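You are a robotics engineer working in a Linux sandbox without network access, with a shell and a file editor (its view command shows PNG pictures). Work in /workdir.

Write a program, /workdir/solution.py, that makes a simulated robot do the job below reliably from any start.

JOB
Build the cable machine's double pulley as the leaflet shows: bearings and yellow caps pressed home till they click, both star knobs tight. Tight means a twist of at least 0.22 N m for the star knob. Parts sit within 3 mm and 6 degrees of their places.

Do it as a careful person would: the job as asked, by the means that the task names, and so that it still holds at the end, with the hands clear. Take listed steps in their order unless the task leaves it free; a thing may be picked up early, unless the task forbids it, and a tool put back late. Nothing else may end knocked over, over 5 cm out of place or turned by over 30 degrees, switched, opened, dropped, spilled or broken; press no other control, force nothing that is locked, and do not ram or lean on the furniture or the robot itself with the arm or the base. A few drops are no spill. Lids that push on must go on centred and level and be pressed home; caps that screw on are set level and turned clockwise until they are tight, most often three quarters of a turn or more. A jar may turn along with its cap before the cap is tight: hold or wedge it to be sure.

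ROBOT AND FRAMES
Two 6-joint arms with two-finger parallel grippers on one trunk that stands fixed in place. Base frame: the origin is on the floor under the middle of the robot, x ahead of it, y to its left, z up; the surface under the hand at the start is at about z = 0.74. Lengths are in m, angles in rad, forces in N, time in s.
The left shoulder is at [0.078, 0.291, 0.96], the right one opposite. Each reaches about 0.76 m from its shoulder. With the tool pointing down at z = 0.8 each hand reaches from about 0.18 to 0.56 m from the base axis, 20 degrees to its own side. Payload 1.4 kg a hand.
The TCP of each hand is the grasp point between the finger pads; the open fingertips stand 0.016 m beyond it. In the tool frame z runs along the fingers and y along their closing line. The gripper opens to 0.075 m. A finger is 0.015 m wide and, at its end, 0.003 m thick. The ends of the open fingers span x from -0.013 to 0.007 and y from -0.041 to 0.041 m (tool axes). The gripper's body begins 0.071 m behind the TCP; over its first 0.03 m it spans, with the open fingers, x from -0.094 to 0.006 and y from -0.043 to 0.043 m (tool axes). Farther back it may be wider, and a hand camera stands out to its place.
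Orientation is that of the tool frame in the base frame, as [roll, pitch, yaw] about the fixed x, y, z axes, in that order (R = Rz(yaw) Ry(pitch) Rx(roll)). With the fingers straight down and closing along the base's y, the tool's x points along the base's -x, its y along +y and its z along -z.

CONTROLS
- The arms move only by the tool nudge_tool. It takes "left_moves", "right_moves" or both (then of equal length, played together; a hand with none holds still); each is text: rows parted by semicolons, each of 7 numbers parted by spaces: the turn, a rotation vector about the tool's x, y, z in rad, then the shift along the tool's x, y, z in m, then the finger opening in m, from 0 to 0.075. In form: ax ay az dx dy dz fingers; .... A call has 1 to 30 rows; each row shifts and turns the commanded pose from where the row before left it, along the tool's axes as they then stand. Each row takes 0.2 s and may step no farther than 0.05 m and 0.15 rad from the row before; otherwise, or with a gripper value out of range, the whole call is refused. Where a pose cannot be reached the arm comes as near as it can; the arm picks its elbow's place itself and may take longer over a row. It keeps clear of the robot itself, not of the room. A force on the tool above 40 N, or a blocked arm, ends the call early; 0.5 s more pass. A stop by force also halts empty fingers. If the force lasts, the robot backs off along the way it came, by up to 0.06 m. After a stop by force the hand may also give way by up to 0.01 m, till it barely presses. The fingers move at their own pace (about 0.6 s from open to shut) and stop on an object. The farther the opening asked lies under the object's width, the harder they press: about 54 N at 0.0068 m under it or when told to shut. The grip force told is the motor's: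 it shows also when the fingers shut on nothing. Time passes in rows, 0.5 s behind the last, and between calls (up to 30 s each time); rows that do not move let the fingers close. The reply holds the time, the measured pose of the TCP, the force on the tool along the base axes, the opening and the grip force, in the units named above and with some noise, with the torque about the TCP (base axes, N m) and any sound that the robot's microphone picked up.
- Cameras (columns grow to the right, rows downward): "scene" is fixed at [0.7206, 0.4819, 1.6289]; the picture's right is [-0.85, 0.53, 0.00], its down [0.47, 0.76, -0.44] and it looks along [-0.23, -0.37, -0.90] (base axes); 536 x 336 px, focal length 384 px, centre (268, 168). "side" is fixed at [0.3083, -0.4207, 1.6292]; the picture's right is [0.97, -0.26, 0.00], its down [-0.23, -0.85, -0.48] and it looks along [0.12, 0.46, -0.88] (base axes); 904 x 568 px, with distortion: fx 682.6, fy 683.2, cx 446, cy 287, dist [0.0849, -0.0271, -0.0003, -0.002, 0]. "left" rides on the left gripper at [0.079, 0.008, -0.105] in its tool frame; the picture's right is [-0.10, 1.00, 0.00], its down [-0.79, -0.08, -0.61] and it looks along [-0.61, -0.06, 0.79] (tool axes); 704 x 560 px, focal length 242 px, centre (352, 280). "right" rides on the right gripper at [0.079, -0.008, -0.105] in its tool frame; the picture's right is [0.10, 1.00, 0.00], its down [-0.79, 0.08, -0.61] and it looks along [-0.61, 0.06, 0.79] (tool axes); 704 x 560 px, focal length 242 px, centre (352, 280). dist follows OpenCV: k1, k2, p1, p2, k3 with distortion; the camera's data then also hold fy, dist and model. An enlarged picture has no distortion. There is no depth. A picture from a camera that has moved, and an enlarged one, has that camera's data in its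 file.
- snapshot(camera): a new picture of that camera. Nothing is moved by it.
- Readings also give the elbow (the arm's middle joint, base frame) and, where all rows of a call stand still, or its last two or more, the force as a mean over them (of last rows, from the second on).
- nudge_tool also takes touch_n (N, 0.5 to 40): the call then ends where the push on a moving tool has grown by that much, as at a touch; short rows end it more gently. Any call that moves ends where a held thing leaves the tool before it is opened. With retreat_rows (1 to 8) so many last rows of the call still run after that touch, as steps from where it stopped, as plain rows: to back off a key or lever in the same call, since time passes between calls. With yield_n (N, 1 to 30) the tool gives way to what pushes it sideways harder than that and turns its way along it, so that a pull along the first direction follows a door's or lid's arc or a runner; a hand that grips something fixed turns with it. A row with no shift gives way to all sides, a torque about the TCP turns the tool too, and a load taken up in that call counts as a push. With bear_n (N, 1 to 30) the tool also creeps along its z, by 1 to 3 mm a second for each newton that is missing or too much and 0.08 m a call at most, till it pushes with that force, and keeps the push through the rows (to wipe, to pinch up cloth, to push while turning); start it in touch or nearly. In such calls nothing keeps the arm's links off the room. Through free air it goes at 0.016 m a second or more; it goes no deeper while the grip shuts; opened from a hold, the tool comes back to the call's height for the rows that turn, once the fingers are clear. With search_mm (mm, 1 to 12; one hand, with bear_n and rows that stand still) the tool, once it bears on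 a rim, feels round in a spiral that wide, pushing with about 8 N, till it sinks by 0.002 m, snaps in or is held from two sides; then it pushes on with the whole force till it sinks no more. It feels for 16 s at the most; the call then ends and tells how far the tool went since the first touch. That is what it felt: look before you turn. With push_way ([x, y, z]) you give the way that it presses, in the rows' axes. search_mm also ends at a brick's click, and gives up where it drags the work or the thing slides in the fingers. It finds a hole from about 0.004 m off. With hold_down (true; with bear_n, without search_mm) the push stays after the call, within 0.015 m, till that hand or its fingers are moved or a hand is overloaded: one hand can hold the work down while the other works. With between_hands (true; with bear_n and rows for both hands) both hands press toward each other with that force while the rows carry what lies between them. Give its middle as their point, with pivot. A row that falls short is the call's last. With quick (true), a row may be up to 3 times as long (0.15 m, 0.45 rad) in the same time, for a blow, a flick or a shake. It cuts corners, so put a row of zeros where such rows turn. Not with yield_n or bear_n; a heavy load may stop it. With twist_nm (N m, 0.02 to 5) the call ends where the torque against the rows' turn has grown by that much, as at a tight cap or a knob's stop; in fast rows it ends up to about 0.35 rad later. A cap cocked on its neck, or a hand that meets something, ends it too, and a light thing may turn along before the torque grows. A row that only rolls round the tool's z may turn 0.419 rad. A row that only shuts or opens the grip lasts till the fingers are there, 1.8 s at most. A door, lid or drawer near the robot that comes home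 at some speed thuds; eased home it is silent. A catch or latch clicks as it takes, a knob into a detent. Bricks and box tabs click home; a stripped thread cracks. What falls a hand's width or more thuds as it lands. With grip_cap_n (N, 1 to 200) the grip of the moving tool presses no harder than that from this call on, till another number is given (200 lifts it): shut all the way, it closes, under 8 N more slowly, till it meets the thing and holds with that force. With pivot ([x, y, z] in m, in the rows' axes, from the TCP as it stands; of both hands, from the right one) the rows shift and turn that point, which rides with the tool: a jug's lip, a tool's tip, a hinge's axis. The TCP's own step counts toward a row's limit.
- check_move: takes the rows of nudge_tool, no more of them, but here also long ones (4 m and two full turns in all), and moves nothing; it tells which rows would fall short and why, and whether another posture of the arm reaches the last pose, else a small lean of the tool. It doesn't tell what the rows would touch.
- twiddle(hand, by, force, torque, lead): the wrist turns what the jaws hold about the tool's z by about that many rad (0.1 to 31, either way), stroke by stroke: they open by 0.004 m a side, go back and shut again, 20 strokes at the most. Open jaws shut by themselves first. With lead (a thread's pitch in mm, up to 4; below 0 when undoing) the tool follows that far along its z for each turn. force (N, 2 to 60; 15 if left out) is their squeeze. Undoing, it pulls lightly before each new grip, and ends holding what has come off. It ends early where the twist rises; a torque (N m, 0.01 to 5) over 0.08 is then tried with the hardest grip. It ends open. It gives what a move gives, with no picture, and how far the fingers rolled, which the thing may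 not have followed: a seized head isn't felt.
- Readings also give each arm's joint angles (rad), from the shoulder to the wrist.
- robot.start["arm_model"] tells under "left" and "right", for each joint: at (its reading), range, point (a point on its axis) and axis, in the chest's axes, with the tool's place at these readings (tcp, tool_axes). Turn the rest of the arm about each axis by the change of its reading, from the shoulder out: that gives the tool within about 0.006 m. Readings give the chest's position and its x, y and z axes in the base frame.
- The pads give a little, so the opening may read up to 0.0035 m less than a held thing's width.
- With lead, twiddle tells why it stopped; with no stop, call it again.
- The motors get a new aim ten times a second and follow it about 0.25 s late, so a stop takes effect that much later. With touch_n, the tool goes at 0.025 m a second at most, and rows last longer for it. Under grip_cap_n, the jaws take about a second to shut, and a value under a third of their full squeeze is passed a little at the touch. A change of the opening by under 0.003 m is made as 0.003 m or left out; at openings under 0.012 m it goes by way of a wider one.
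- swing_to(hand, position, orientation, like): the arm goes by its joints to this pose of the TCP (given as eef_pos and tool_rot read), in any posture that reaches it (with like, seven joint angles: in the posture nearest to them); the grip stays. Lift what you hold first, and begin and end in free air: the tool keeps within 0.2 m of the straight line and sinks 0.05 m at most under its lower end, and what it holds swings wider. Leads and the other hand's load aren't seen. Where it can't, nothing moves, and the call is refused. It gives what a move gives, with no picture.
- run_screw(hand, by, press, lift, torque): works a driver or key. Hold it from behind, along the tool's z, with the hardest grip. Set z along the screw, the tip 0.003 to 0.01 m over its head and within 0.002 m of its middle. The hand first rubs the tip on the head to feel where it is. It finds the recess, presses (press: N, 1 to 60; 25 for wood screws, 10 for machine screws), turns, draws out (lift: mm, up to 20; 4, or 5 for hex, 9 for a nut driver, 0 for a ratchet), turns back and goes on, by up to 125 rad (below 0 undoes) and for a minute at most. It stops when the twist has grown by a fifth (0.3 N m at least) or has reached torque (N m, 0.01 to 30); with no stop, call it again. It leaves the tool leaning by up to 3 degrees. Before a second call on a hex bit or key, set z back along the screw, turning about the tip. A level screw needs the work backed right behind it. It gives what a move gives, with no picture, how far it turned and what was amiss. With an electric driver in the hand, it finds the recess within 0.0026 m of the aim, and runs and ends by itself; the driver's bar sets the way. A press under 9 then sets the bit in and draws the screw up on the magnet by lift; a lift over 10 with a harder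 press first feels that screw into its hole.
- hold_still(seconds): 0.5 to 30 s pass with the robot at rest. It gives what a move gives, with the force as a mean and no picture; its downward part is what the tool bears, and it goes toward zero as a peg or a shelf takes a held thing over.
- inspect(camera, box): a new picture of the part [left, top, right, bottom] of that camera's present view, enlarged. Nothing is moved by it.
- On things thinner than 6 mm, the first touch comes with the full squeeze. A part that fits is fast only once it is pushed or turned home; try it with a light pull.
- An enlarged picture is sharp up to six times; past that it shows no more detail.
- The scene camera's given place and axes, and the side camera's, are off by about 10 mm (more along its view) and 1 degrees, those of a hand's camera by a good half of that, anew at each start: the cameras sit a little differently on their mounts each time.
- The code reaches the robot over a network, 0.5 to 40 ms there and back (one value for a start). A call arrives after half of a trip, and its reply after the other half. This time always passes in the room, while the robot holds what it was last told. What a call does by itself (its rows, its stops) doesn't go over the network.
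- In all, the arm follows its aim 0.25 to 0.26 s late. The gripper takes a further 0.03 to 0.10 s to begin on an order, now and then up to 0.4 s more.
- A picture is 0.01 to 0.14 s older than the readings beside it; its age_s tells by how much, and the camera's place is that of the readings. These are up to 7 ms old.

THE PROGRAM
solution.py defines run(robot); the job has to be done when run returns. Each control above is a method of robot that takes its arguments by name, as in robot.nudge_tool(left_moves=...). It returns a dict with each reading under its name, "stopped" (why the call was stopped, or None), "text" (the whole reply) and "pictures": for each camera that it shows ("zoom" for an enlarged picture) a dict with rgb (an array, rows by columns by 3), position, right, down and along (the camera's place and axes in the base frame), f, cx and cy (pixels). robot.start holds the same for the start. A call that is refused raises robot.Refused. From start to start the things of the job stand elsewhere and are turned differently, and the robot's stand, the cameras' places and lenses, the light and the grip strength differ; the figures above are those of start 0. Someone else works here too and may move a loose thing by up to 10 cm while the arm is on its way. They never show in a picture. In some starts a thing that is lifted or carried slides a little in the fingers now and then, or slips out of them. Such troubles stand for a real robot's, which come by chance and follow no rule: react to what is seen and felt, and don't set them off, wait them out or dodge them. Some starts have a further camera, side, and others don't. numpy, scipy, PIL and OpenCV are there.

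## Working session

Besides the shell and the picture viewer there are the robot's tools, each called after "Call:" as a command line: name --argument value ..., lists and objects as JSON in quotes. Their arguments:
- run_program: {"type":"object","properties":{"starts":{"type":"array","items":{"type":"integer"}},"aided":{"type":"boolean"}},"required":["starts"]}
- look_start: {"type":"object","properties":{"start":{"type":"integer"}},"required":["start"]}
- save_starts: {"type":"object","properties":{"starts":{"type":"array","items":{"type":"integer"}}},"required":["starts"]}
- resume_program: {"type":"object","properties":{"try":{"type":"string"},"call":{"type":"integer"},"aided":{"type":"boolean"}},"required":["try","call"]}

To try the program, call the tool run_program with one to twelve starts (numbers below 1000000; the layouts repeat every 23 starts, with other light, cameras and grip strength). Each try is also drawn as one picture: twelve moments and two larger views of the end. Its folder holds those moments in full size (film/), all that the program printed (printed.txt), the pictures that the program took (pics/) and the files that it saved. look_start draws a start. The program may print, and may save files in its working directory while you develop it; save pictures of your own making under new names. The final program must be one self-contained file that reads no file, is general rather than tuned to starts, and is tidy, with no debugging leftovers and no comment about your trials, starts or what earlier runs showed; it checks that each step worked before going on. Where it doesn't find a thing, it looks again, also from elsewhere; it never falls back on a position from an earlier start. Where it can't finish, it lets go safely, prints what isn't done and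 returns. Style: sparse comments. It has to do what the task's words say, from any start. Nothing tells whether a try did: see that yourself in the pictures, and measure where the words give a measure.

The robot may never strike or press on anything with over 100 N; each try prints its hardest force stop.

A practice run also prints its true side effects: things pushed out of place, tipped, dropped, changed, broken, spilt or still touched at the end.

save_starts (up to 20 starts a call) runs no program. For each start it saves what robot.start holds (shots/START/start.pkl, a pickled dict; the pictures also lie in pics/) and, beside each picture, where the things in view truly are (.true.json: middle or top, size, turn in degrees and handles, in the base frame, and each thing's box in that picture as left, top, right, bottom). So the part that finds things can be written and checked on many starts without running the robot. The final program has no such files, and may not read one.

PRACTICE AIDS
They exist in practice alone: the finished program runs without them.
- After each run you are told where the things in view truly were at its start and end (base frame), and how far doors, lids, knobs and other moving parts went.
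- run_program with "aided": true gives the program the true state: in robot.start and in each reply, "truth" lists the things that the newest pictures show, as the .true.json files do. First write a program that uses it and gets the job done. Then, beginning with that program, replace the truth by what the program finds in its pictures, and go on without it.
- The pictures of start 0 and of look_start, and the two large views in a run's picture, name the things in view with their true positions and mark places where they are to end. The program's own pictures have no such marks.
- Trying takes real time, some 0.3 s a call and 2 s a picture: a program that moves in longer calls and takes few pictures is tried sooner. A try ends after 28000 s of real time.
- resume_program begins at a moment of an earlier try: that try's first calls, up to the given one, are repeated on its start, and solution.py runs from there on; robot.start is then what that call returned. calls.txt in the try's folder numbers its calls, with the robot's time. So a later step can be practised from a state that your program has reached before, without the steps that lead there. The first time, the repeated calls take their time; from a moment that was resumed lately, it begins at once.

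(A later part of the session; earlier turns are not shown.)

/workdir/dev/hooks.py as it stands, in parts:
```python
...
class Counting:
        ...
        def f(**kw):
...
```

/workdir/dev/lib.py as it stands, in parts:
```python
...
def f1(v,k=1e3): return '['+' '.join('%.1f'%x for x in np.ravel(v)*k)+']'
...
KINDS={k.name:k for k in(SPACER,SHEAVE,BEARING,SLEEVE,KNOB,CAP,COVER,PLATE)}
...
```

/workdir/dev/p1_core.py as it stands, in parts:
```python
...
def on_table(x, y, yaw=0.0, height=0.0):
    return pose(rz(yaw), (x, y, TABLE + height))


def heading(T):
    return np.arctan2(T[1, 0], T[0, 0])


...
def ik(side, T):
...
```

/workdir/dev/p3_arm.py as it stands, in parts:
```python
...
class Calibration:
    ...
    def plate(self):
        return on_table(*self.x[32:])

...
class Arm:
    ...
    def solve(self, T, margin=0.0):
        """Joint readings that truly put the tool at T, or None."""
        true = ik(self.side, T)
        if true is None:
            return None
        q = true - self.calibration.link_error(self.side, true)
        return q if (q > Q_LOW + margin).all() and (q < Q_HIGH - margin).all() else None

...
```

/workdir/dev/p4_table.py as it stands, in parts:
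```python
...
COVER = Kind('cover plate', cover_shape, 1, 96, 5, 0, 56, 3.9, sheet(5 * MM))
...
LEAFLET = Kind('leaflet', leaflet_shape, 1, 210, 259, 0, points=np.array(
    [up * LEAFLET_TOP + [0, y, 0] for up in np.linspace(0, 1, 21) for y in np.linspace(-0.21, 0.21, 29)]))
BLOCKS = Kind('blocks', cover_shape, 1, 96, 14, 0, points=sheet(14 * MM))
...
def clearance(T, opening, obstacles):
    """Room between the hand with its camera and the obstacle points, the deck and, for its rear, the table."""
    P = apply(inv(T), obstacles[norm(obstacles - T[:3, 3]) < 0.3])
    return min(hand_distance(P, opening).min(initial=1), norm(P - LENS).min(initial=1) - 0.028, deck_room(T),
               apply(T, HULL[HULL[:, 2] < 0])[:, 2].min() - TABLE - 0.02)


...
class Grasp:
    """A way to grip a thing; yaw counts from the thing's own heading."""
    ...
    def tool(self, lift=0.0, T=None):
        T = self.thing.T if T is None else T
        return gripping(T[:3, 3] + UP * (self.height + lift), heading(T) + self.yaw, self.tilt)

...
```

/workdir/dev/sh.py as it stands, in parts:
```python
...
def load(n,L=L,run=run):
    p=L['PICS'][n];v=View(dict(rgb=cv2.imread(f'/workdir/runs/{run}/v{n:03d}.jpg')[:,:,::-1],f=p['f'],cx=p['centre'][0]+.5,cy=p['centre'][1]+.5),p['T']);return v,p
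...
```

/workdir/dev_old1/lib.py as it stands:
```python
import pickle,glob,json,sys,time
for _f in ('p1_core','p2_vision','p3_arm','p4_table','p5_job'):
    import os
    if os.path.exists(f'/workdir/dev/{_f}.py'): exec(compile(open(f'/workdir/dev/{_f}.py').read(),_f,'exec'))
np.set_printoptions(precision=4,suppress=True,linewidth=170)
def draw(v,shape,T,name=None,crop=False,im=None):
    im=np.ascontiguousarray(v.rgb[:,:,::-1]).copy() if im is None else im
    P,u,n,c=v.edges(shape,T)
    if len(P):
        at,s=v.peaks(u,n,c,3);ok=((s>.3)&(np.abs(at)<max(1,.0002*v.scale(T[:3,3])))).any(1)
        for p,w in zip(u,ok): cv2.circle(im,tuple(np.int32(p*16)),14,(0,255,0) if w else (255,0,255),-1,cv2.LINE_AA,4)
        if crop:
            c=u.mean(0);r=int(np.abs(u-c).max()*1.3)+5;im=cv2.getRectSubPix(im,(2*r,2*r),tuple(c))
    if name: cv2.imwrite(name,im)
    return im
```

View /workdir/pics/m.png

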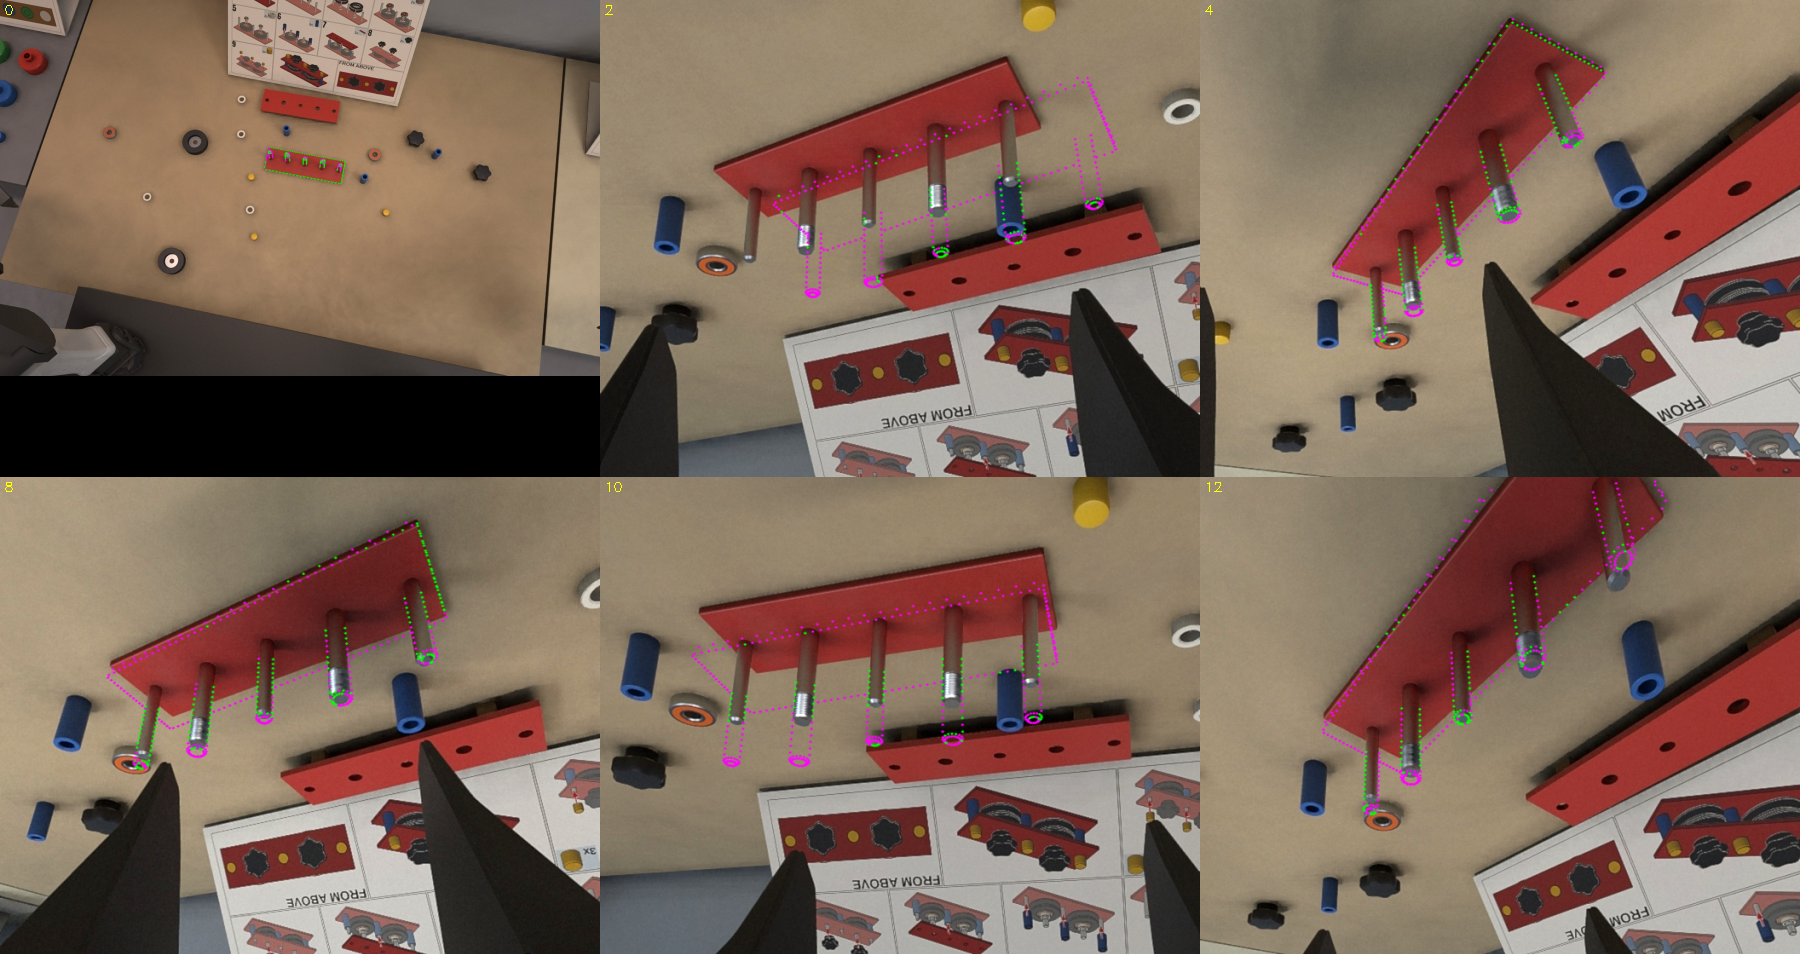

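```bash
cd /workdir; grep -n "stations\|PUT\|down \|SCREW\|CHECKPOINT\|PICK axle" runs/022_start13/out.txt | head -30 | cut -c1-200; sed -n 440,510p runs/022_start13/out.txt | cut -c1-200
```

```text
34:26/6 stations 2459 [np.float64(5.04), np.float64(5.38), np.float64(5.57), np.float64(5.58), np.float64(5.6)] now inf
35:26/6 PICK axle plate left yaw -45 tilt 20 [506.2 80.5 740.2]
42:40/8 PUT axle plate [290.0 50.0 740.0] -1.8325957145940461
43:45/8 down [286.3 52.2 740.9] w 7.1
45:49/9 CHECKPOINT 0 sim 82 real 116 cpu 19
70:93/21 CHECKPOINT 1 sim 149 real 183 cpu 21
92:126/29 CHECKPOINT 2 sim 200 real 240 cpu 22
113:154/36 CHECKPOINT 3 sim 244 real 291 cpu 24
135:188/43 CHECKPOINT 4 sim 296 real 352 cpu 25
163:240/52 CHECKPOINT 5 sim 374 real 465 cpu 26
192:282/62 CHECKPOINT 6 sim 442 real 579 cpu 28
212:312/70 CHECKPOINT 7 sim 487 real 638 cpu 29
232:339/77 CHECKPOINT 8 sim 531 real 705 cpu 30
254:372/84 CHECKPOINT 9 sim 585 real 777 cpu 31
277:409/92 CHECKPOINT 10 sim 638 real 854 cpu 33
298:439/99 CHECKPOINT 11 sim 681 real 917 cpu 34
306:455/101 PUT cover plate [440.0 100.0 740.0] 0.7853981633974483
307:459/101 down [439.0 101.1 739.8] w 70.1
326:508/108 CHECKPOINT 12 sim 798 real 1045 cpu 37
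347:550/116 SCREW right [  6.     -50.9262 139.0738]
511:823/130 CHECKPOINT 12 sim 1335 real 2388 cpu 50
514:826/131 SCREW right [  6.     -49.3102  90.6898]
526:846/133 CHECKPOINT 13 sim 1369 real 2443 cpu 51
534:862/135 PUT star knob [415.0 50.0 740.0] 0.6981317007977318
535:868/135 down [414.4 49.1 738.8] w 37.8
564:924/144 CHECKPOINT 13 sim 1497 real 2590 cpu 57
576:946/147 CHECKPOINT 13 sim 1536 real 2623 cpu 61
588:968/150 CHECKPOINT 13 sim 1576 real 2658 cpu 64
600:990/153 CHECKPOINT 13 sim 1615 real 2691 cpu 68
611:1012/156 CHECKPOINT 13 sim 1655 real 2726 cpu 72
713/126 plate right q 0.78 n 188 [-0.7 1.1 3.6 1.8 -0.1 -0.2]
713/126 mounted star knob q 0.69 n 77 [0.3 -0.3 1.8] [-1.7 2.8 1000.0]
724/126 at [-3.1 -4.1 13.5]
726/126 grip w 37.8 f 55
727/126   twist 0.603 of 0.600: 0.01 [-0.21  0.39  0.11 -2.4  -4.7   1.9 ] [1.2 0.8 -0.2]
728/126   twist 0.602 of 0.600: -0.01 [ 0.1  -0.1   0.09 -3.8  -4.6   1.9 ] [2.8 0.4 -0.4]
729/126   twist 0.198 of 0.200: 0.03 [-0.05 -0.02  0.13 -0.5   0.7  14.1 ] [2.7 -0.0 -1.8]
730/126   twist 0.198 of 0.200: 0.01 [-0.01  0.03  0.11 -0.7  -0.7  14.1 ] [2.8 -0.2 -2.0]
731/126   twist 0.201 of 0.200: 0.00 [-0.1  0.   0.1  1.5  2.8 12.5] [2.3 0.2 -1.6]
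732/126   twist 0.202 of 0.200: -0.01 [ 0.41 -0.03  0.09 -0.5   0.4  12.4 ] [3.1 -0.2 -1.8]
733/126   twist 0.200 of 0.200: 0.00 [-0.12  0.12  0.1   3.3   6.2   9.5 ] [3.6 -0.3 -1.3]
734/126   twist 0.202 of 0.200: 0.01 [-0.14 -0.02  0.11  2.    4.5   8.9 ] [4.1 -0.3 -1.4]
735/126   twist 0.201 of 0.200: 0.02 [-0.32  0.19  0.12  2.4   4.7  10.1 ] [3.9 -0.8 -1.6]
736/126   twist 0.195 of 0.200: 0.02 [-0.27  0.19  0.12  3.2   5.5  13.  ] [3.6 -1.7 -2.1]
737/126   twist 0.195 of 0.200: 0.03 [-0.42  0.15  0.13  3.7   5.3  12.4 ] [2.9 -3.8 -2.3]
738/126   twist 0.142 of 0.141: 0.03 [-0.16  0.29  0.13  1.7   1.    7.3 ] [3.0 -3.9 -2.1]
743/127 plate right q 0.78 n 190 [0.3 -2.7 0.2 2.2 1.8 0.3]
743/127 mounted star knob q 0.70 n 71 [0.5 -0.4 0.8] [-2.5 4.0 1000.0]
749/127 at [2.4 4.1 13.0]
751/127 grip w 37.8 f 54
752/127   twist 0.203 of 0.200: 0.02 [-0.36  0.36  0.12 -2.   -2.7  10.5 ] [1.4 -0.6 -2.2]
753/127   twist 0.202 of 0.200: -0.03 [-0.22  0.35  0.07 -1.3  -2.1  12.1 ] [1.2 -0.7 -2.4]
754/127   twist 0.201 of 0.200: 0.00 [-0.18  0.07  0.1  -2.3  -3.5  11.3 ] [1.4 -0.6 -2.6]
755/127   twist 0.203 of 0.200: 0.02 [-0.18  0.18  0.12  0.3   0.4  11.7 ] [1.1 -0.4 -2.5]
756/127   twist 0.204 of 0.200: -0.02 [-0.1   0.24  0.08  0.1   0.3  10.3 ] [1.3 -0.4 -2.6]
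757/127   twist 0.196 of 0.200: -0.02 [-0.12  0.    0.08 -1.4   0.    9.6 ] [1.8 -0.4 -2.7]
758/127   twist 0.201 of 0.200: 0.04 [-0.05 -0.09  0.14  0.1   1.8  11.2 ] [1.9 0.0 -2.1]
759/127   twist 0.201 of 0.200: 0.03 [-0.12  0.1   0.13  2.6   5.5  12.2 ] [2.1 -0.1 -2.2]
760/127   twist 0.197 of 0.200: 0.02 [-0.09 -0.03  0.12  1.4   4.1  12.2 ] [2.4 -0.3 -2.3]
761/127   twist 0.199 of 0.200: 0.00 [-0.14 -0.05  0.1   0.9   4.1  12.  ] [2.8 -0.2 -2.4]
762/127   twist 0.197 of 0.200: 0.03 [-0.15  0.04  0.13  2.5   5.   13.1 ] [2.7 -0.1 -2.4]
763/127   twist 0.200 of 0.200: 0.01 [-0.18  0.03  0.11  0.5   3.   11.4 ] [3.5 -0.4 -2.6]
764/127   twist 0.195 of 0.200: 0.01 [-0.06  0.11  0.11  2.8   4.2  13.3 ] [3.5 -0.8 -2.6]
765/127   twist 0.201 of 0.200: 0.00 [-0.08  0.09  0.1   1.    3.2  10.7 ] [3.6 -1.5 -2.8]
766/127   twist 0.201 of 0.200: 0.02 [-0.38  0.05  0.12  1.4   3.6   9.9 ] [3.7 -1.6 -2.9]
767/127   twist 0.124 of 0.126: 0.00 [-0.22 -0.05  0.1   2.3   3.8  11.7 ] [3.5 -1.6 -2.9]
772/128 plate right q 0.81 n 195 [-0.4 1.9 -0.2 1.5 2.6 -0.3]
772/128 mounted star knob q 0.71 n 72 [0.3 -0.3 0.3] [-1.0 3.5 1000.0]
785/128 at [-1.5 -4.3 14.3]
787/128 grip w 38.1 f 54
788/128   twist 0.194 of 0.200: -0.02 [-0.39  0.53  0.08  0.1  -1.6   9.9 ] [0.8 -1.1 -2.7]
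789/128   twist 0.196 of 0.200: 0.01 [-0.3   0.4   0.11 -0.5  -2.4  11.1 ] [0.5 -1.5 -2.9]
790/128   twist 0.198 of 0.200: -0.01 [-0.14  0.08  0.09 -2.1  -3.3   9.8 ] [0.7 -0.5 -3.0]
791/128   twist 0.200 of 0.200: -0.01 [-0.15  0.16  0.09 -1.8  -3.1  11.2 ] [0.8 -0.1 -3.1]
792/128   twist 0.193 of 0.200: 0.00 [-0.14  0.    0.1  -1.3  -0.5   9.9 ] [2.0 -0.1 -3.3]
793/128   twist 0.195 of 0.200: 0.03 [-0.09 -0.12  0.13 -3.2  -3.3  10.1 ] [2.4 0.0 -3.4]
794/128   twist 0.199 of 0.200: 0.02 [-0.07 -0.08  0.12 -2.   -1.3  11.  ] [2.5 0.2 -3.5]
795/128   twist 0.196 of 0.200: 0.01 [-0.03 -0.05  0.11 -1.7  -1.1  12.2 ] [2.1 0.6 -3.4]
796/128   twist 0.199 of 0.200: 0.02 [-0.07 -0.02  0.12 -3.1  -2.5  10.3 ] [2.9 0.7 -3.5]
797/128   twist 0.197 of 0.200: 0.01 [-0.14  0.01  0.11 -2.7  -1.9  10.5 ] [3.3 0.7 -3.5]
798/128   twist 0.193 of 0.200: 0.03 [-0.15  0.03  0.13 -2.1  -3.4  10.3 ] [3.4 0.4 -3.4]
799/128   twist 0.197 of 0.200: 0.04 [-0.17  0.05  0.14 -1.6  -3.   10.8 ] [3.8 0.5 -3.6]
800/128   twist 0.201 of 0.200: 0.01 [ 0.07  0.06  0.12 -2.   -3.6   9.4 ] [4.4 0.6 -3.9]
801/128   twist 0.192 of 0.200: 0.02 [-0.26  0.23  0.13 -0.3  -2.5  10.6 ] [4.7 0.2 -4.0]
802/128   twist 0.182 of 0.200: 0.14 [-0.31  0.1   0.25 -0.7  -2.1  10.7 ] [4.5 -0.3 -4.3]
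803/128    ! right hand out of reach, approached as far as the arm can: row 1 (row 1: the arm would meet the robot's body; short by 0.013 m and 0.035 rad)
803/128 FAILED the right arm does not reach ['mount', 'screw', 'twist', '_logged', 'play']
820/129    slab [238.7 -22.2] r 0.33 q 0.62 n 277
820/129    slab [231.9 -59.9] r 0.29 q 0.24 n 106
820/129    slab [218.1 47.2] r 0.20 q 0.20 n 88
823/130 plate right q 0.73 n 267 [-7.7 -21.7 -23.5 -7.7 -3.1 2.0]
823/130    cand cap [322.2 -23.8] r 0.56 q 0.62 n 57
823/130    cand cap [363.9 -21.1] r 0.53 q 0.66 n 61
823/130    cand cap [605.1 -167.6] r 0.48 q 0.61 n 56
823/130    cand cap [595.9 -761.6] r 0.15 q 0.45 n 41
823/130    cand star knob [648.2 -400.1] r 0.60 q 0.79 n 88
823/130    cand star knob [720.7 -647.0] r 0.36 q 0.45 n 53
823/130    cand star knob [569.1 -753.3] r 0.26 q 0.40 n 48
823/130    cand star knob [592.0 -756.7] r 0.25 q 0.42 n 50
823/130    cand star knob [588.4 -799.8] r 0.12 q 0.47 n 56
823/130 SURVEY 0 {}
```

```bash
cd /workdir; sed -n 1,75p runs/022_start14/out.txt | cut -c1-160; echo ...; sed -n 160,200p runs/022_start14/out.txt | cut -c1-200; echo ...; sed -n 395,430p runs/022_start14/out.txt | cut -c1-200
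```

```text
13/1    slab [700.3 -216.4] r 0.10 q 0.13 n 51
13/1    cand sleeve [318.3 -294.3] r 0.70 q 0.50 n 57
13/1    cand sleeve [516.8 -300.8] r 0.61 q 0.50 n 57
13/1    cand cap [277.2 -196.4] r 0.72 q 0.41 n 38
13/1    cand cap [277.2 -196.4] r 0.69 q 0.41 n 38
13/1    cand cap [583.2 -138.6] r 0.58 q 0.46 n 42
13/1    cand star knob [251.7 -57.3] r 1.36 q 0.42 n 51
13/1    cand star knob [351.5 -112.0] r 0.87 q 0.50 n 58
13/1    cand star knob [503.1 -84.6] r 0.65 q 0.48 n 59
13/1 SURVEY 0 {'spacer': 4, 'sheave': 2, 'bearing': 2, 'sleeve': 3, 'cover plate': 1, 'star knob': 2, 'cap': 3}
19/2    slab [608.5 13.8] r 0.53 q 0.41 n 125
19/2    slab [317.5 77.8] r 0.51 q 0.50 n 221
19/2    slab [607.4 -37.8] r 0.48 q 0.28 n 107
19/2    slab [697.5 -182.7] r 0.19 q 0.31 n 131
23/4 plate left q 0.50 n 202 [-10.1 -18.8 10.0 7.0 2.2 -9.0]
26/5 plate left q 0.86 n 366 [42.5 76.5 -2.3 4.5 -6.1 -2.1]
29/6 plate left q 0.86 n 379 [13.4 11.5 -1.6 -2.1 3.4 1.0]
32/7 plate left q 0.88 n 342 [1.4 4.6 -0.4 -0.5 -1.1 0.4]
32/7    slab [629.5 18.6] r 0.53 q 0.34 n 53
32/7    slab [628.3 -27.7] r 0.48 q 0.26 n 53
32/7    slab [719.7 -169.5] r 0.19 q 0.17 n 46
32/7    slab [613.3 96.3] r 0.14 q 0.00 n 0
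32/7    cand sheave [412.1 240.2] r 0.90 q 0.66 n 103
32/7    cand sheave [461.7 352.0] r 0.87 q 0.56 n 86
32/7    cand sleeve [517.8 151.2] r 0.64 q 1.00 n 13
32/7    cand sleeve [582.0 337.4] r 0.20 q 0.51 n 58
32/7    cand sleeve [540.4 49.1] r 0.18 q 0.56 n 63
32/7    cand sleeve [493.5 283.2] r 0.16 q 0.47 n 53
32/7    cand cap [274.6 -180.6] r 0.59 q 0.46 n 42
32/7    cand star knob [487.4 -62.4] r 0.97 q 0.55 n 65
32/7    cand star knob [348.5 -77.2] r 0.95 q 0.48 n 38
32/7    cand star knob [454.9 -263.5] r 0.25 q 0.57 n 16
32/7    cand star knob [563.1 174.0] r 0.23 q 0.62 n 20
32/7    cand spacer [513.1 292.4] r 0.40 q 0.97 n 95
32/7    cand spacer [609.5 351.4] r 0.35 q 0.82 n 80
32/7    cand spacer [468.1 37.1] r 0.29 q 0.46 n 45
32/7    cand spacer [564.6 37.7] r 0.26 q 0.59 n 58
32/7    cand spacer [344.6 -71.7] r 0.07 q 0.50 n 49
32/7 SURVEY 1 {'spacer': 1, 'bearing': 2, 'sleeve': 3, 'cover plate': 1, 'star knob': 1, 'cap': 3}
38/9 plate right q 0.14 n 54 [-4.4 4.7 292.6 34.4 1.0 0.9]
42/11 plate right q 0.29 n 125 [-29.0 17.2 -69.1 -24.2 -33.8 -3.8]
46/13 plate right q 0.78 n 323 [-78.6 80.7 -52.0 -25.8 -37.7 -10.7]
49/14 plate right q 0.74 n 321 [-0.9 6.6 -7.0 0.8 0.5 -0.4]
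52/15 plate right q 0.74 n 327 [1.2 2.7 5.6 1.1 -1.2 -0.7]
55/16 plate right q 0.74 n 322 [-0.0 4.4 1.8 -2.9 0.7 0.1]
61/17    slab [672.4 -3.1] r 0.44 q 0.64 n 98
61/17    slab [747.2 -182.5] r 0.21 q 0.13 n 31
61/17    slab [806.6 -243.7] r 0.17 q 0.10 n 23
61/17    slab [747.2 -139.3] r 0.11 q 0.17 n 18
61/17    leaflet [9.2 6.4 -1552.4 55.6 -83.8 -12.8] q 0.56 n 52
61/17    cand sleeve [534.2 -306.5] r 1.24 q 0.54 n 60
61/17    cand sleeve [527.1 151.5] r 0.86 q 0.48 n 54
61/17    cand sleeve [534.7 -305.4] r 0.74 q 0.52 n 58
61/17    cand sleeve [527.1 151.5] r 0.72 q 0.48 n 54
61/17    cand sleeve [330.6 -304.1] r 0.24 q 0.98 n 42
61/17    cand cap [377.2 -208.3] r 0.64 q 0.54 n 50
61/17    cand cap [289.1 -207.1] r 0.54 q 0.58 n 52
61/17    cand star knob [515.9 -84.3] r 0.84 q 0.68 n 79
61/17    cand star knob [362.7 -95.3] r 0.83 q 0.62 n 66
61/17    cand bearing [589.0 183.6] r 0.41 q 0.64 n 85
61/17    cand bearing [657.4 188.6] r 0.39 q 0.65 n 86
61/17    cand spacer [485.1 27.7] r 0.31 q 0.77 n 75
61/17    cand spacer [590.7 31.7] r 0.29 q 0.82 n 80
61/17 SURVEY 2 {'sleeve': 1, 'cap': 1}
69/18    cand sleeve [528.2 162.1] r 1.04 q 0.63 n 71
69/18    cand sleeve [528.2 162.4] r 0.66 q 0.71 n 80
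69/18    cand sleeve [586.8 370.1] r 0.20 q 0.50 n 56
69/18    cand sleeve [564.0 67.1] r 0.19 q 0.46 n 52
69/18    cand cap [599.0 -124.8] r 0.61 q 0.43 n 40
69/18 SURVEY 3 {'cap': 1}
77/19 SURVEY 4 {'cap': 1}
85/20 SURVEY 5 {'cap': 1}
85/20    cand cap [583.2 -138.6] r 0.58 q 0.46 n 42
85/20 SURVEY faint {}
85/20 stations 1612 [np.float64(3.28), np.float64(3.4), np.float64(3.4), np.float64(3.44), np.float64(3.56)] now inf
...
229/50 load sheave q 0.82 n 114 [-1.8 -3.1 0.7 -0.1 0.0 0.0] w 57.0
229/50 post q 0.95 n 21 [0.0 0.0 0.0]
231/51 plate left q 0.92 n 108 [-0.1 -0.2 1.1 0.1 -0.1 0.0]
236/52 plate left q 0.98 n 112 [-0.4 -0.6 1.9 0.7 0.1 0.0]
237/52 aligned [0.0 0.0 -0.4] [-0.0 0.1 -1.0 -1.3] [1.0 1.2 3.1]
238/52 dipped [-0.4 -0.5 -3.4]
239/52 felt [-0.3 -1.3 -8.8] [ 0.9  0.1 -0.1]
240/52 sunk [0.6 -0.5 18.8] [-1.1  0.6 -0.3]
241/52 sunk [0.6 -0.3 -0.3] [ 0.9 -0.9  0.1]
245/53 plate left q 0.78 n 166 [0.5 1.4 -2.9 -0.6 0.8 0.4]
245/53 mounted sheave q 0.75 n 94 [0.0 0.5 0.5] [3.5 3.9 1000.0]
245/53 CHECKPOINT 4 sim 387 real 463 cpu 46
245/53 PICK bearing left yaw -15 tilt 20 [589.0 183.6 740.0]
248/54 thing bearing q 0.96 n 127 [1.6 0.0 0.3 0.5 7.8 -0.9] [589.5 191.5 739.1]
250/55 thing bearing q 0.81 n 107 [1.4 -0.3 -2.8 2.6 -1.5 -2.3] [592.1 190.0 736.9]
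258/55 short [1.8]
259/55 short [1.7]
259/55 at [-2.6 0.5 1.7]
261/55 grip w 28.6 f 36
262/55    ! stopped in row 9 (left hand): the held thing left the tool; the commanded pose is now the measured one
262/55 FAILED stopped in row 9 (left hand): the held thing left the tool; the commanded pose is now the measured one ['mount', 'thread', 'lift', 'follow', '_logged', 'play']
274/56    slab [251.6 -44.6] r 0.20 q 0.25 n 100
274/56    slab [283.3 -96.1] r 0.18 q 0.23 n 80
274/56    slab [292.8 -51.8] r 0.17 q 0.15 n 60
277/57 plate left q 0.79 n 336 [-2.3 -0.5 3.0 2.4 1.6 0.3]
277/57    slab [265.6 -148.3] r 0.18 q 0.11 n 28
277/57    slab [717.7 -243.1] r 0.10 q 0.09 n 23
277/57    cand sleeve [318.3 -294.4] r 0.71 q 0.51 n 58
277/57    cand cap [278.7 -196.6] r 0.71 q 0.40 n 37
277/57    cand cap [278.7 -196.6] r 0.69 q 0.40 n 37
277/57    cand cap [583.1 -138.5] r 0.59 q 0.45 n 41
277/57    cand star knob [351.5 -111.9] r 0.88 q 0.55 n 64
277/57    cand star knob [502.9 -84.4] r 0.67 q 0.46 n 57
277/57    cand star knob [169.6 -59.0] r 0.22 q 0.42 n 51
277/57 SURVEY 0 {'bearing': 2, 'spacer': 2, 'sleeve': 2, 'cover plate': 1, 'star knob': 1, 'cap': 3}
285/58    slab [672.7 -4.3] r 0.43 q 0.64 n 98
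285/58    slab [747.3 -184.2] r 0.20 q 0.12 n 29
285/58    slab [805.4 -245.7] r 0.17 q 0.10 n 23
285/58    slab [258.8 29.6] r 0.12 q 0.10 n 26
285/58    cand sleeve [533.1 -307.6] r 1.18 q 0.54 n 61
285/58    cand sleeve [528.5 148.2] r 0.91 q 0.46 n 52
...
600/118 dipped [-0.2 1.0 -3.7]
601/118 sunk [-0.9 0.2 39.2] [0.9 0.2 0. ]
602/118 sunk [-1.2 0.7 20.3] [-1.3  0.   0. ]
603/118 sunk [-1.5 0.6 1.3] [-2.  -0.4  0.4]
607/119 plate right q 0.65 n 164 [-0.1 0.4 -7.0 0.6 -0.8 0.3]
607/119 mounted sleeve q 0.50 n 47 [0.0 -0.3 0.5] [-1.9 -10.7 999.9]
607/119 CHECKPOINT 11 sim 958 real 1194 cpu 73
607/119 FAILED there is no way to move the cover plate ['mount', 'fetch', 'bring', 'carry']
619/120    slab [243.2 -84.6] r 0.16 q 0.20 n 62
622/121 plate left q 0.81 n 290 [-4.8 4.2 -0.8 -1.6 0.5 0.4]
622/121    slab [274.2 -128.3] r 0.14 q 0.08 n 20
622/121    slab [717.9 -243.0] r 0.10 q 0.09 n 24
622/121    cand cap [277.2 -196.2] r 0.72 q 0.41 n 38
622/121    cand cap [365.0 -202.0] r 0.65 q 0.48 n 45
622/121    cand cap [583.2 -138.6] r 0.59 q 0.48 n 44
622/121    cand star knob [351.4 -111.9] r 0.88 q 0.51 n 60
622/121    cand star knob [496.7 -105.6] r 0.67 q 0.43 n 53
622/121    cand star knob [170.5 -66.1] r 0.28 q 0.41 n 50
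622/121 SURVEY 0 {'cover plate': 1, 'star knob': 1, 'cap': 3}
630/122    slab [675.4 -5.5] r 0.40 q 0.65 n 94
630/122    slab [749.4 -211.3] r 0.20 q 0.19 n 45
630/122    slab [787.5 -286.6] r 0.18 q 0.17 n 44
630/122    slab [750.6 -139.2] r 0.15 q 0.20 n 36
630/122    cand cap [600.9 -142.0] r 0.67 q 0.51 n 47
630/122    cand cap [377.8 -209.8] r 0.61 q 0.63 n 57
630/122    cand cap [288.3 -207.3] r 0.54 q 0.62 n 56
630/122    cand star knob [516.8 -86.2] r 0.76 q 0.63 n 66
630/122 SURVEY 1 {}
630/122 CHECKPOINT 11 sim 994 real 1238 cpu 88
630/122 FAILED there is no way to move the cover plate ['mount', 'fetch', 'bring', 'carry']
641/123    slab [252.1 -53.1] r 0.16 q 0.23 n 72
641/123    slab [333.1 -60.0] r 0.13 q 0.18 n 58
644/124 plate left q 0.79 n 285 [0.6 -2.8 1.9 1.4 0.7 0.1]
644/124    slab [273.3 -128.2] r 0.14 q 0.12 n 32
644/124    slab [721.4 -240.6] r 0.10 q 0.11 n 29
644/124    cand cap [277.2 -196.4] r 0.74 q 0.41 n 38
```

View /workdir/runs/022_start14/v000.jpg

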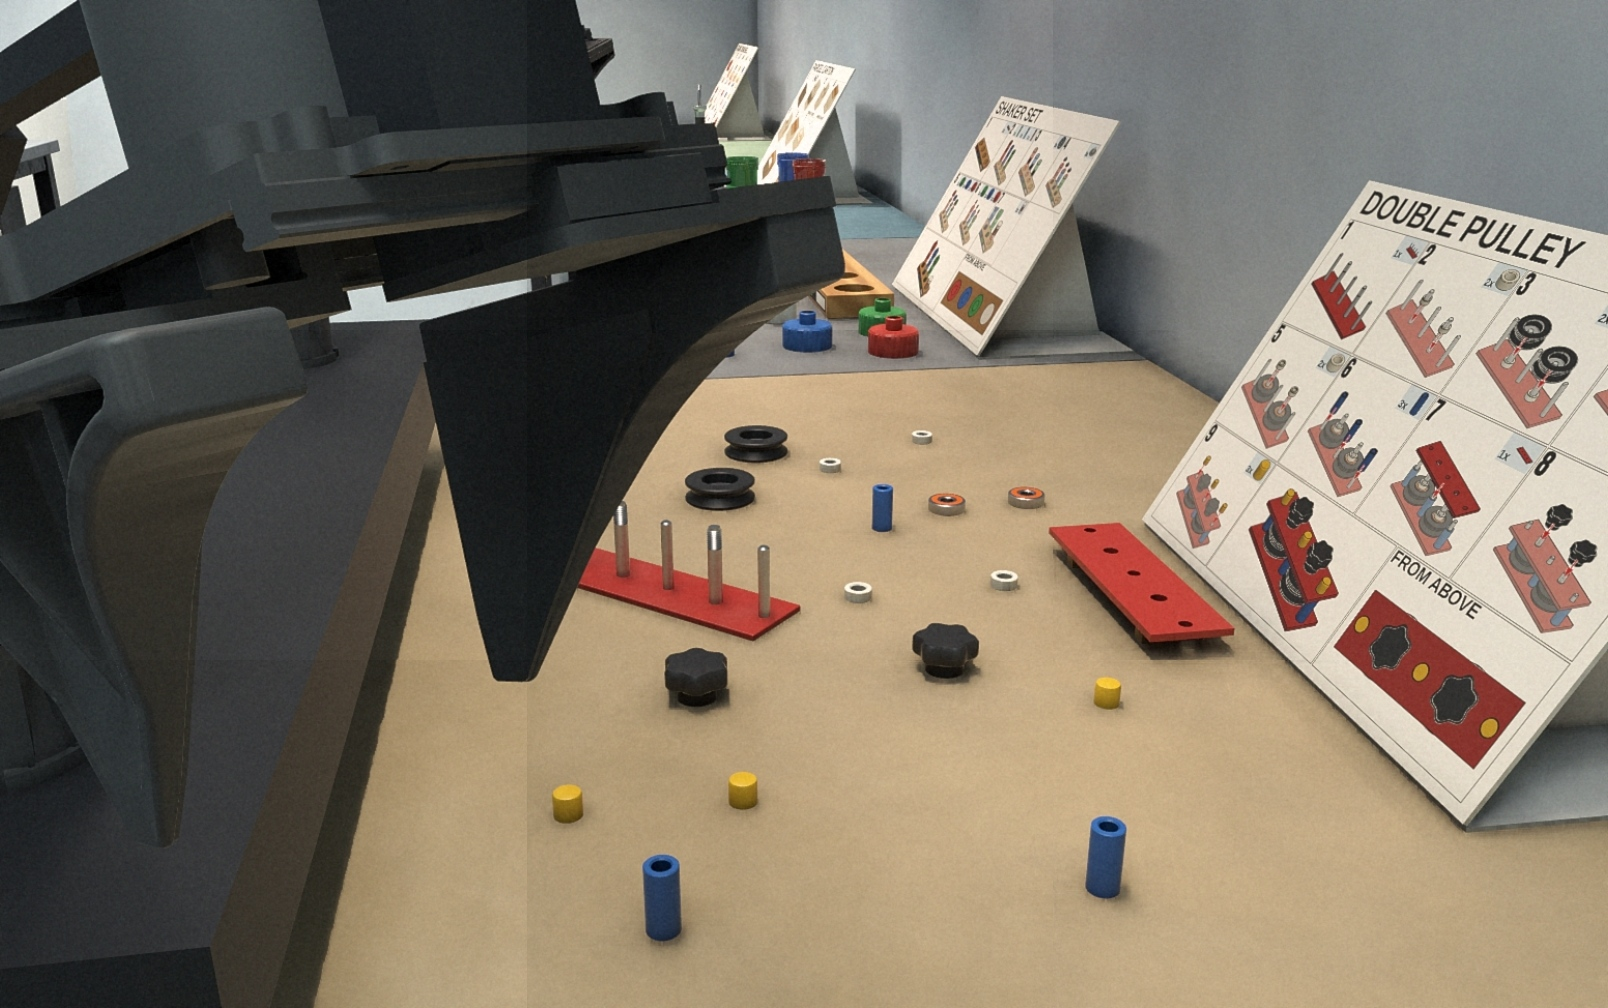

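```bash
cd /workdir/dev; cat t7.py t8.py | head -60; ls ../runs/022_start14/*.pkl; cat ../runs/022_start14/printed.txt | tail -30; grep -n "twist\|plate right\|SCREW" ../runs/022_start13/out.txt | sed -n '1,400p' | grep "plate right\|SCREW" | tail -22 | cut -c1-150
```

```text
from sh import *
for n in sys.argv[2:]:
    v,p=load(int(n));f=max(p['fits'],key=lambda f:f['quality']*f['count']**.5);setup(v,f)
    shape=globals()[f['shape']]
    m=v.fit(shape,f['T'],[0.2,0.2]+RESTING[2:],[0.003,0.0015,0.0006,0.0004])
    print(n,f['shape'],'%.2f'%f['quality'],'-> %.2f'%m.quality,m.count,f1(m.T[:3,2]),f1(m.T[:3,3]))
from sh import *
# re-runs the seat search of see_mounted on logged pictures
def job_like(n):
    v,p=load(n);fs=p['fits'];a=[f for f in fs if f['shape']=='assembly'][-1];f=fs[-1];kind=next(k for k in KINDS.values() if k.shape.__name__==f['shape'])
    mounted=[Thing(KINDS[k],T) for k,T in a['parts'][0]];fresh=a['parts'][1][0][1]
    v.T=f['cam'];v.hand=f['hand'];P=f['screens'][-1][0];v.screens=[(P,assembly(mounted)(UP)[1])]
    k,x,seat=STEPS[len(mounted)];T=P@pose(fresh[:3,:3],(x,0,seat))
    for h in (AXLE_TOP-seat,.0025):
        shifts=np.arange(-0.001,h,0.001)[:,None,None]*UP+squares(.001,.001)
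        m=locate(v,kind.shape,kind.poses(T),shifts.reshape(-1,3),.001,[0.02,0.02,0.3,0.003,0.003,0.005]);print(n,kind.name,'%.2f'%m.quality,m.count,f1(apply(inv(T),m.T[:3,3])),end=' | ')
    print()
for n in sys.argv[2:]: job_like(int(n))
../runs/022_start14/cp0103.pkl
../runs/022_start14/cp0141.pkl
../runs/022_start14/cp0181.pkl
../runs/022_start14/cp0209.pkl
../runs/022_start14/cp0245.pkl
../runs/022_start14/cp0293.pkl
../runs/022_start14/cp0344.pkl
../runs/022_start14/cp0414.pkl
../runs/022_start14/cp0451.pkl
../runs/022_start14/cp0495.pkl
../runs/022_start14/cp0537.pkl
../runs/022_start14/cp0571.pkl
../runs/022_start14/cp0607.pkl
../runs/022_start14/cp0630.pkl
../runs/022_start14/cp0658.pkl
../runs/022_start14/cp0694.pkl
../runs/022_start14/cp0722.pkl
../runs/022_start14/cp0750.pkl
../runs/022_start14/cp0796.pkl
../runs/022_start14/cp0824.pkl
../runs/022_start14/log.pkl
Not mounted: 1 x cover plate, 2 x star knob, 3 x cap
370:585/119 plate right q 0.75 n 184 [0.7 0.5 -3.3 1.3 0.5 -0.0]
380:602/120 plate right q 0.77 n 188 [-0.9 -0.1 -0.3 2.6 -0.6 0.2]
390:616/121 plate right q 0.75 n 185 [0.5 0.1 -5.1 1.7 -0.5 -0.1]
400:632/122 plate right q 0.78 n 190 [-0.7 -0.2 -4.8 3.2 -2.3 -0.1]
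410:657/123 plate right q 0.78 n 191 [1.5 0.5 1.1 2.3 0.3 0.3]
420:672/124 plate right q 0.81 n 199 [-0.8 0.3 -0.4 1.8 0.8 -0.2]
430:699/125 plate right q 0.81 n 199 [0.2 0.9 4.3 2.8 3.4 0.0]
440:713/126 plate right q 0.78 n 188 [-0.7 1.1 3.6 1.8 -0.1 -0.2]
456:743/127 plate right q 0.78 n 190 [0.3 -2.7 0.2 2.2 1.8 0.3]
476:772/128 plate right q 0.81 n 195 [-0.4 1.9 -0.2 1.5 2.6 -0.3]
500:823/130 plate right q 0.73 n 267 [-7.7 -21.7 -23.5 -7.7 -3.1 2.0]
512:826/131 plate right q 0.87 n 159 [7.5 19.3 0.3 -1.5 1.3 -0.5]
514:826/131 SCREW right [  6.     -49.3102  90.6898]
515:829/132 plate right q 0.88 n 150 [0.3 0.5 1.2 -0.3 -0.9 -0.2]
524:846/133 plate right q 0.86 n 154 [0.0 -0.4 -2.7 1.0 0.5 0.0]
558:924/144 plate right q 0.68 n 245 [-2.8 -47.9 -22.0 2.4 -0.0 -0.6]
570:946/147 plate right q 0.67 n 242 [-4.3 -46.0 -24.1 0.0 0.2 -0.2]
582:968/150 plate right q 0.64 n 232 [0.9 -35.4 -20.7 -1.4 0.6 -0.7]
594:990/153 plate right q 0.67 n 244 [-4.5 -44.4 -19.6 -0.0 0.0 -0.2]
606:1012/156 plate right q 0.65 n 233 [-2.9 -40.3 -20.8 0.6 -0.3 -0.2]
617:1034/159 plate right q 0.66 n 237 [-2.3 -35.4 -20.0 -0.5 0.3 -0.2]
628:1056/162 plate right q 0.66 n 238 [-3.7 -44.1 -21.3 0.2 -0.3 -0.2]
```

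```bash
cd /workdir/dev; cat > cp.py <<'E'
from lib import *
class Dummy:
    pass
def loadcp(p):
    class U(pickle.Unpickler):
        def persistent_load(s,p): return Dummy() if p[0]=='robot' else globals()[p[1]] if p[0]=='class' else KINDS.get(p[1]) or {'leaflet':LEAFLET,'blocks':BLOCKS}[p[1]]
    return U(open(p,'rb')).load()[1]
E
cat > t9.py <<'E'
from cp import *
for r in sorted(glob.glob('/workdir/runs/%s_start*'%sys.argv[1])):
    out={}
    for p in sorted(glob.glob(r+'/cp*.pkl')):
        j=loadcp(p);out.setdefault(len(j.mounted),j.plate.T)
    if out: print(os.path.basename(r),' '.join('%d:(%.0f %.0f %.0f)'%(k,*(out[k][:2,3]*1e3),np.degrees(heading(out[k]))) for k in (0,12,13,14,16) if k in out))
E
python3 t9.py 022; python3 t9.py 021; python3 t9.py 020
cat > t10.py <<'E'
from cp import *
j=loadcp('/workdir/runs/022_start14/cp0607.pkl')
c=[t for t in j.loose if t.kind is COVER][0];print(f1(c.T[:3,3]),np.degrees(heading(c.T)),[(f.kind.name,f1(f.T[:3,3]),np.degrees(heading(f.T))) for f in j.fixtures],f1(j.plate.T[:3,3]))
for T in (c.T,on_table(.653,-.001,-np.pi/2,.014)):
  c.T=T
  obstacles=j.obstacles(c,BLOCKS)
  for arm in j.arms:
    for yaw in (0,90,180,270):
        row=[]
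        for tilt in (20,28,36,43,49,54,60,66):
            g=Grasp(arm,c,np.radians(yaw),np.radians(tilt));lo,hi=g.tool(),g.tool(.035);q=ik(arm.side,lo)
            row.append('   -    ' if q is None else '%.2f/%3.0f%s'%(q[2],1e3*min(clearance(at,o,obstacles) for at,o in ((lo,g.width),(lo,g.gape),(hi,g.gape))),'' if arm.solve(lo,.05) is not None and arm.solve(hi,.02) is not None else '!'))
        print(arm.side,yaw,row)
E
python3 t10.py
```

```text
022_start12 0:(440 -2 -91) 12:(443 -2 -90) 13:(463 -2 -89) 14:(447 2 -91) 16:(446 -0 -91)
022_start13 0:(287 51 -105) 12:(280 50 -107) 13:(229 -25 -102)
022_start14 0:(312 3 -105)
022_start15 0:(287 -52 -75) 12:(291 -60 -76) 13:(291 -59 -77) 14:(289 -61 -78) 16:(290 -61 -78)
022_start16 0:(290 102 -105) 12:(301 97 -106) 13:(299 94 -108) 14:(302 97 -108) 16:(304 95 -108)
022_start17 0:(389 0 60) 12:(388 1 60) 13:(388 -0 60) 14:(378 -7 62) 16:(377 -7 62)
022_start18 0:(313 -0 -106) 12:(315 1 -106) 13:(310 -3 -106) 14:(310 -9 -106) 16:(312 -8 -106)
022_start20 0:(313 1 -105) 12:(310 3 -106) 13:(311 3 -106) 14:(311 3 -106) 16:(311 4 -106)
022_start21 0:(435 2 -91) 12:(432 2 -92) 13:(409 29 -123) 14:(406 29 -123) 16:(405 31 -123)
021_start24 0:(314 98 75) 12:(314 99 74) 13:(315 102 75) 14:(313 99 74) 16:(313 100 75)
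021_start32 0:(314 -4 -105) 12:(296 -5 -105) 13:(310 -2 -105) 14:(311 -2 -105) 16:(310 -2 -105)
021_start54 0:(312 0 75) 12:(312 1 75) 13:(315 -1 76) 14:(307 -8 77) 16:(307 -8 77)
021_start56 0:(314 -1 75) 12:(316 -1 74) 13:(319 -1 74) 14:(312 -7 73) 16:(313 -6 73)
020_start0 0:(362 -2 -74) 12:(363 -2 -75) 13:(367 -2 -77) 14:(366 -4 -79) 16:(365 -3 -79)
020_start1 0:(314 97 75) 12:(309 93 75) 13:(309 88 74) 14:(301 81 75) 16:(301 80 75)
020_start11 0:(289 4 -105) 12:(288 6 -105) 13:(280 3 -103) 14:(278 2 -104) 16:(280 0 -104)
020_start25 0:(288 25 -106) 12:(286 30 -106) 13:(287 28 -106) 14:(294 28 -103) 16:(293 28 -103)
020_start26 0:(313 -2 75) 12:(311 -3 74) 13:(310 -4 74) 14:(308 -3 73) 16:(309 -3 73)
020_start27 0:(289 -27 -75) 12:(288 -27 -76) 13:(292 -26 -75)
020_start30 0:(311 1 89) 12:(310 1 89) 13:(316 1 90) 14:(316 1 88) 16:(317 0 88)
020_start31 0:(436 -350 15)
020_start33 0:(464 224 30) 12:(462 226 30) 13:(462 223 29) 14:(454 223 29) 16:(454 223 30)
020_start5 0:(436 350 75) 12:(433 348 75) 13:(429 347 73) 14:(429 345 72) 16:(429 346 72)
020_start6 0:(363 51 -75) 12:(360 53 -75) 13:(356 48 -74) 14:(353 44 -76) 16:(352 46 -75)
020_start9 0:(311 -2 -104) 12:(307 -2 -103) 13:(307 0 -103) 14:(309 1 -103) 16:(309 0 -103)
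[672.4 -3.1 754.0] 91.2200121579815 [('leaflet', '[728.0 -86.9 741.2]', np.float64(2.3285942751918336))] [310.8 6.6 740.3]
left 0 ['   -    ', '   -    ', '   -    ', '   -    ', '   -    ', '   -    ', '   -    ', '   -    ']
left 90 ['   -    ', '   -    ', '   -    ', '   -    ', '   -    ', '   -    ', '   -    ', '   -    ']
left 180 ['   -    ', '   -    ', '   -    ', '   -    ', '   -    ', '   -    ', '   -    ', '   -    ']
left 270 ['   -    ', '   -    ', '   -    ', '   -    ', '   -    ', '0.63/  7', '0.87/ -9', '1.02/-25']
right 0 ['   -    ', '   -    ', '   -    ', '   -    ', '   -    ', '   -    ', '   -    ', '   -    ']
right 90 ['   -    ', '   -    ', '   -    ', '   -    ', '   -    ', '   -    ', '   -    ', '   -    ']
right 180 ['   -    ', '   -    ', '   -    ', '   -    ', '   -    ', '   -    ', '   -    ', '   -    ']
right 270 ['   -    ', '   -    ', '   -    ', '   -    ', '0.38/ 19!', '0.74/  7', '0.95/ -9', '1.08/-25']
left 0 ['   -    ', '   -    ', '   -    ', '   -    ', '   -    ', '   -    ', '   -    ', '   -    ']
left 90 ['   -    ', '   -    ', '   -    ', '   -    ', '0.71/ 19', '0.91/  7', '1.08/ -9', '1.19/-25']
left 180 ['   -    ', '   -    ', '   -    ', '   -    ', '   -    ', '   -    ', '   -    ', '   -    ']
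left 270 ['   -    ', '   -    ', '   -    ', '   -    ', '   -    ', '   -    ', '   -    ', '   -    ']
right 0 ['   -    ', '   -    ', '   -    ', '   -    ', '   -    ', '   -    ', '   -    ', '   -    ']
right 90 ['   -    ', '   -    ', '   -    ', '   -    ', '0.72/ 19', '0.92/  7', '1.09/ -9', '1.20/-25']
right 180 ['   -    ', '   -    ', '   -    ', '   -    ', '   -    ', '   -    ', '   -    ', '   -    ']
right 270 ['   -    ', '   -    ', '   -    ', '   -    ', '   -    ', '   -    ', '   -    ', '   -    ']
```

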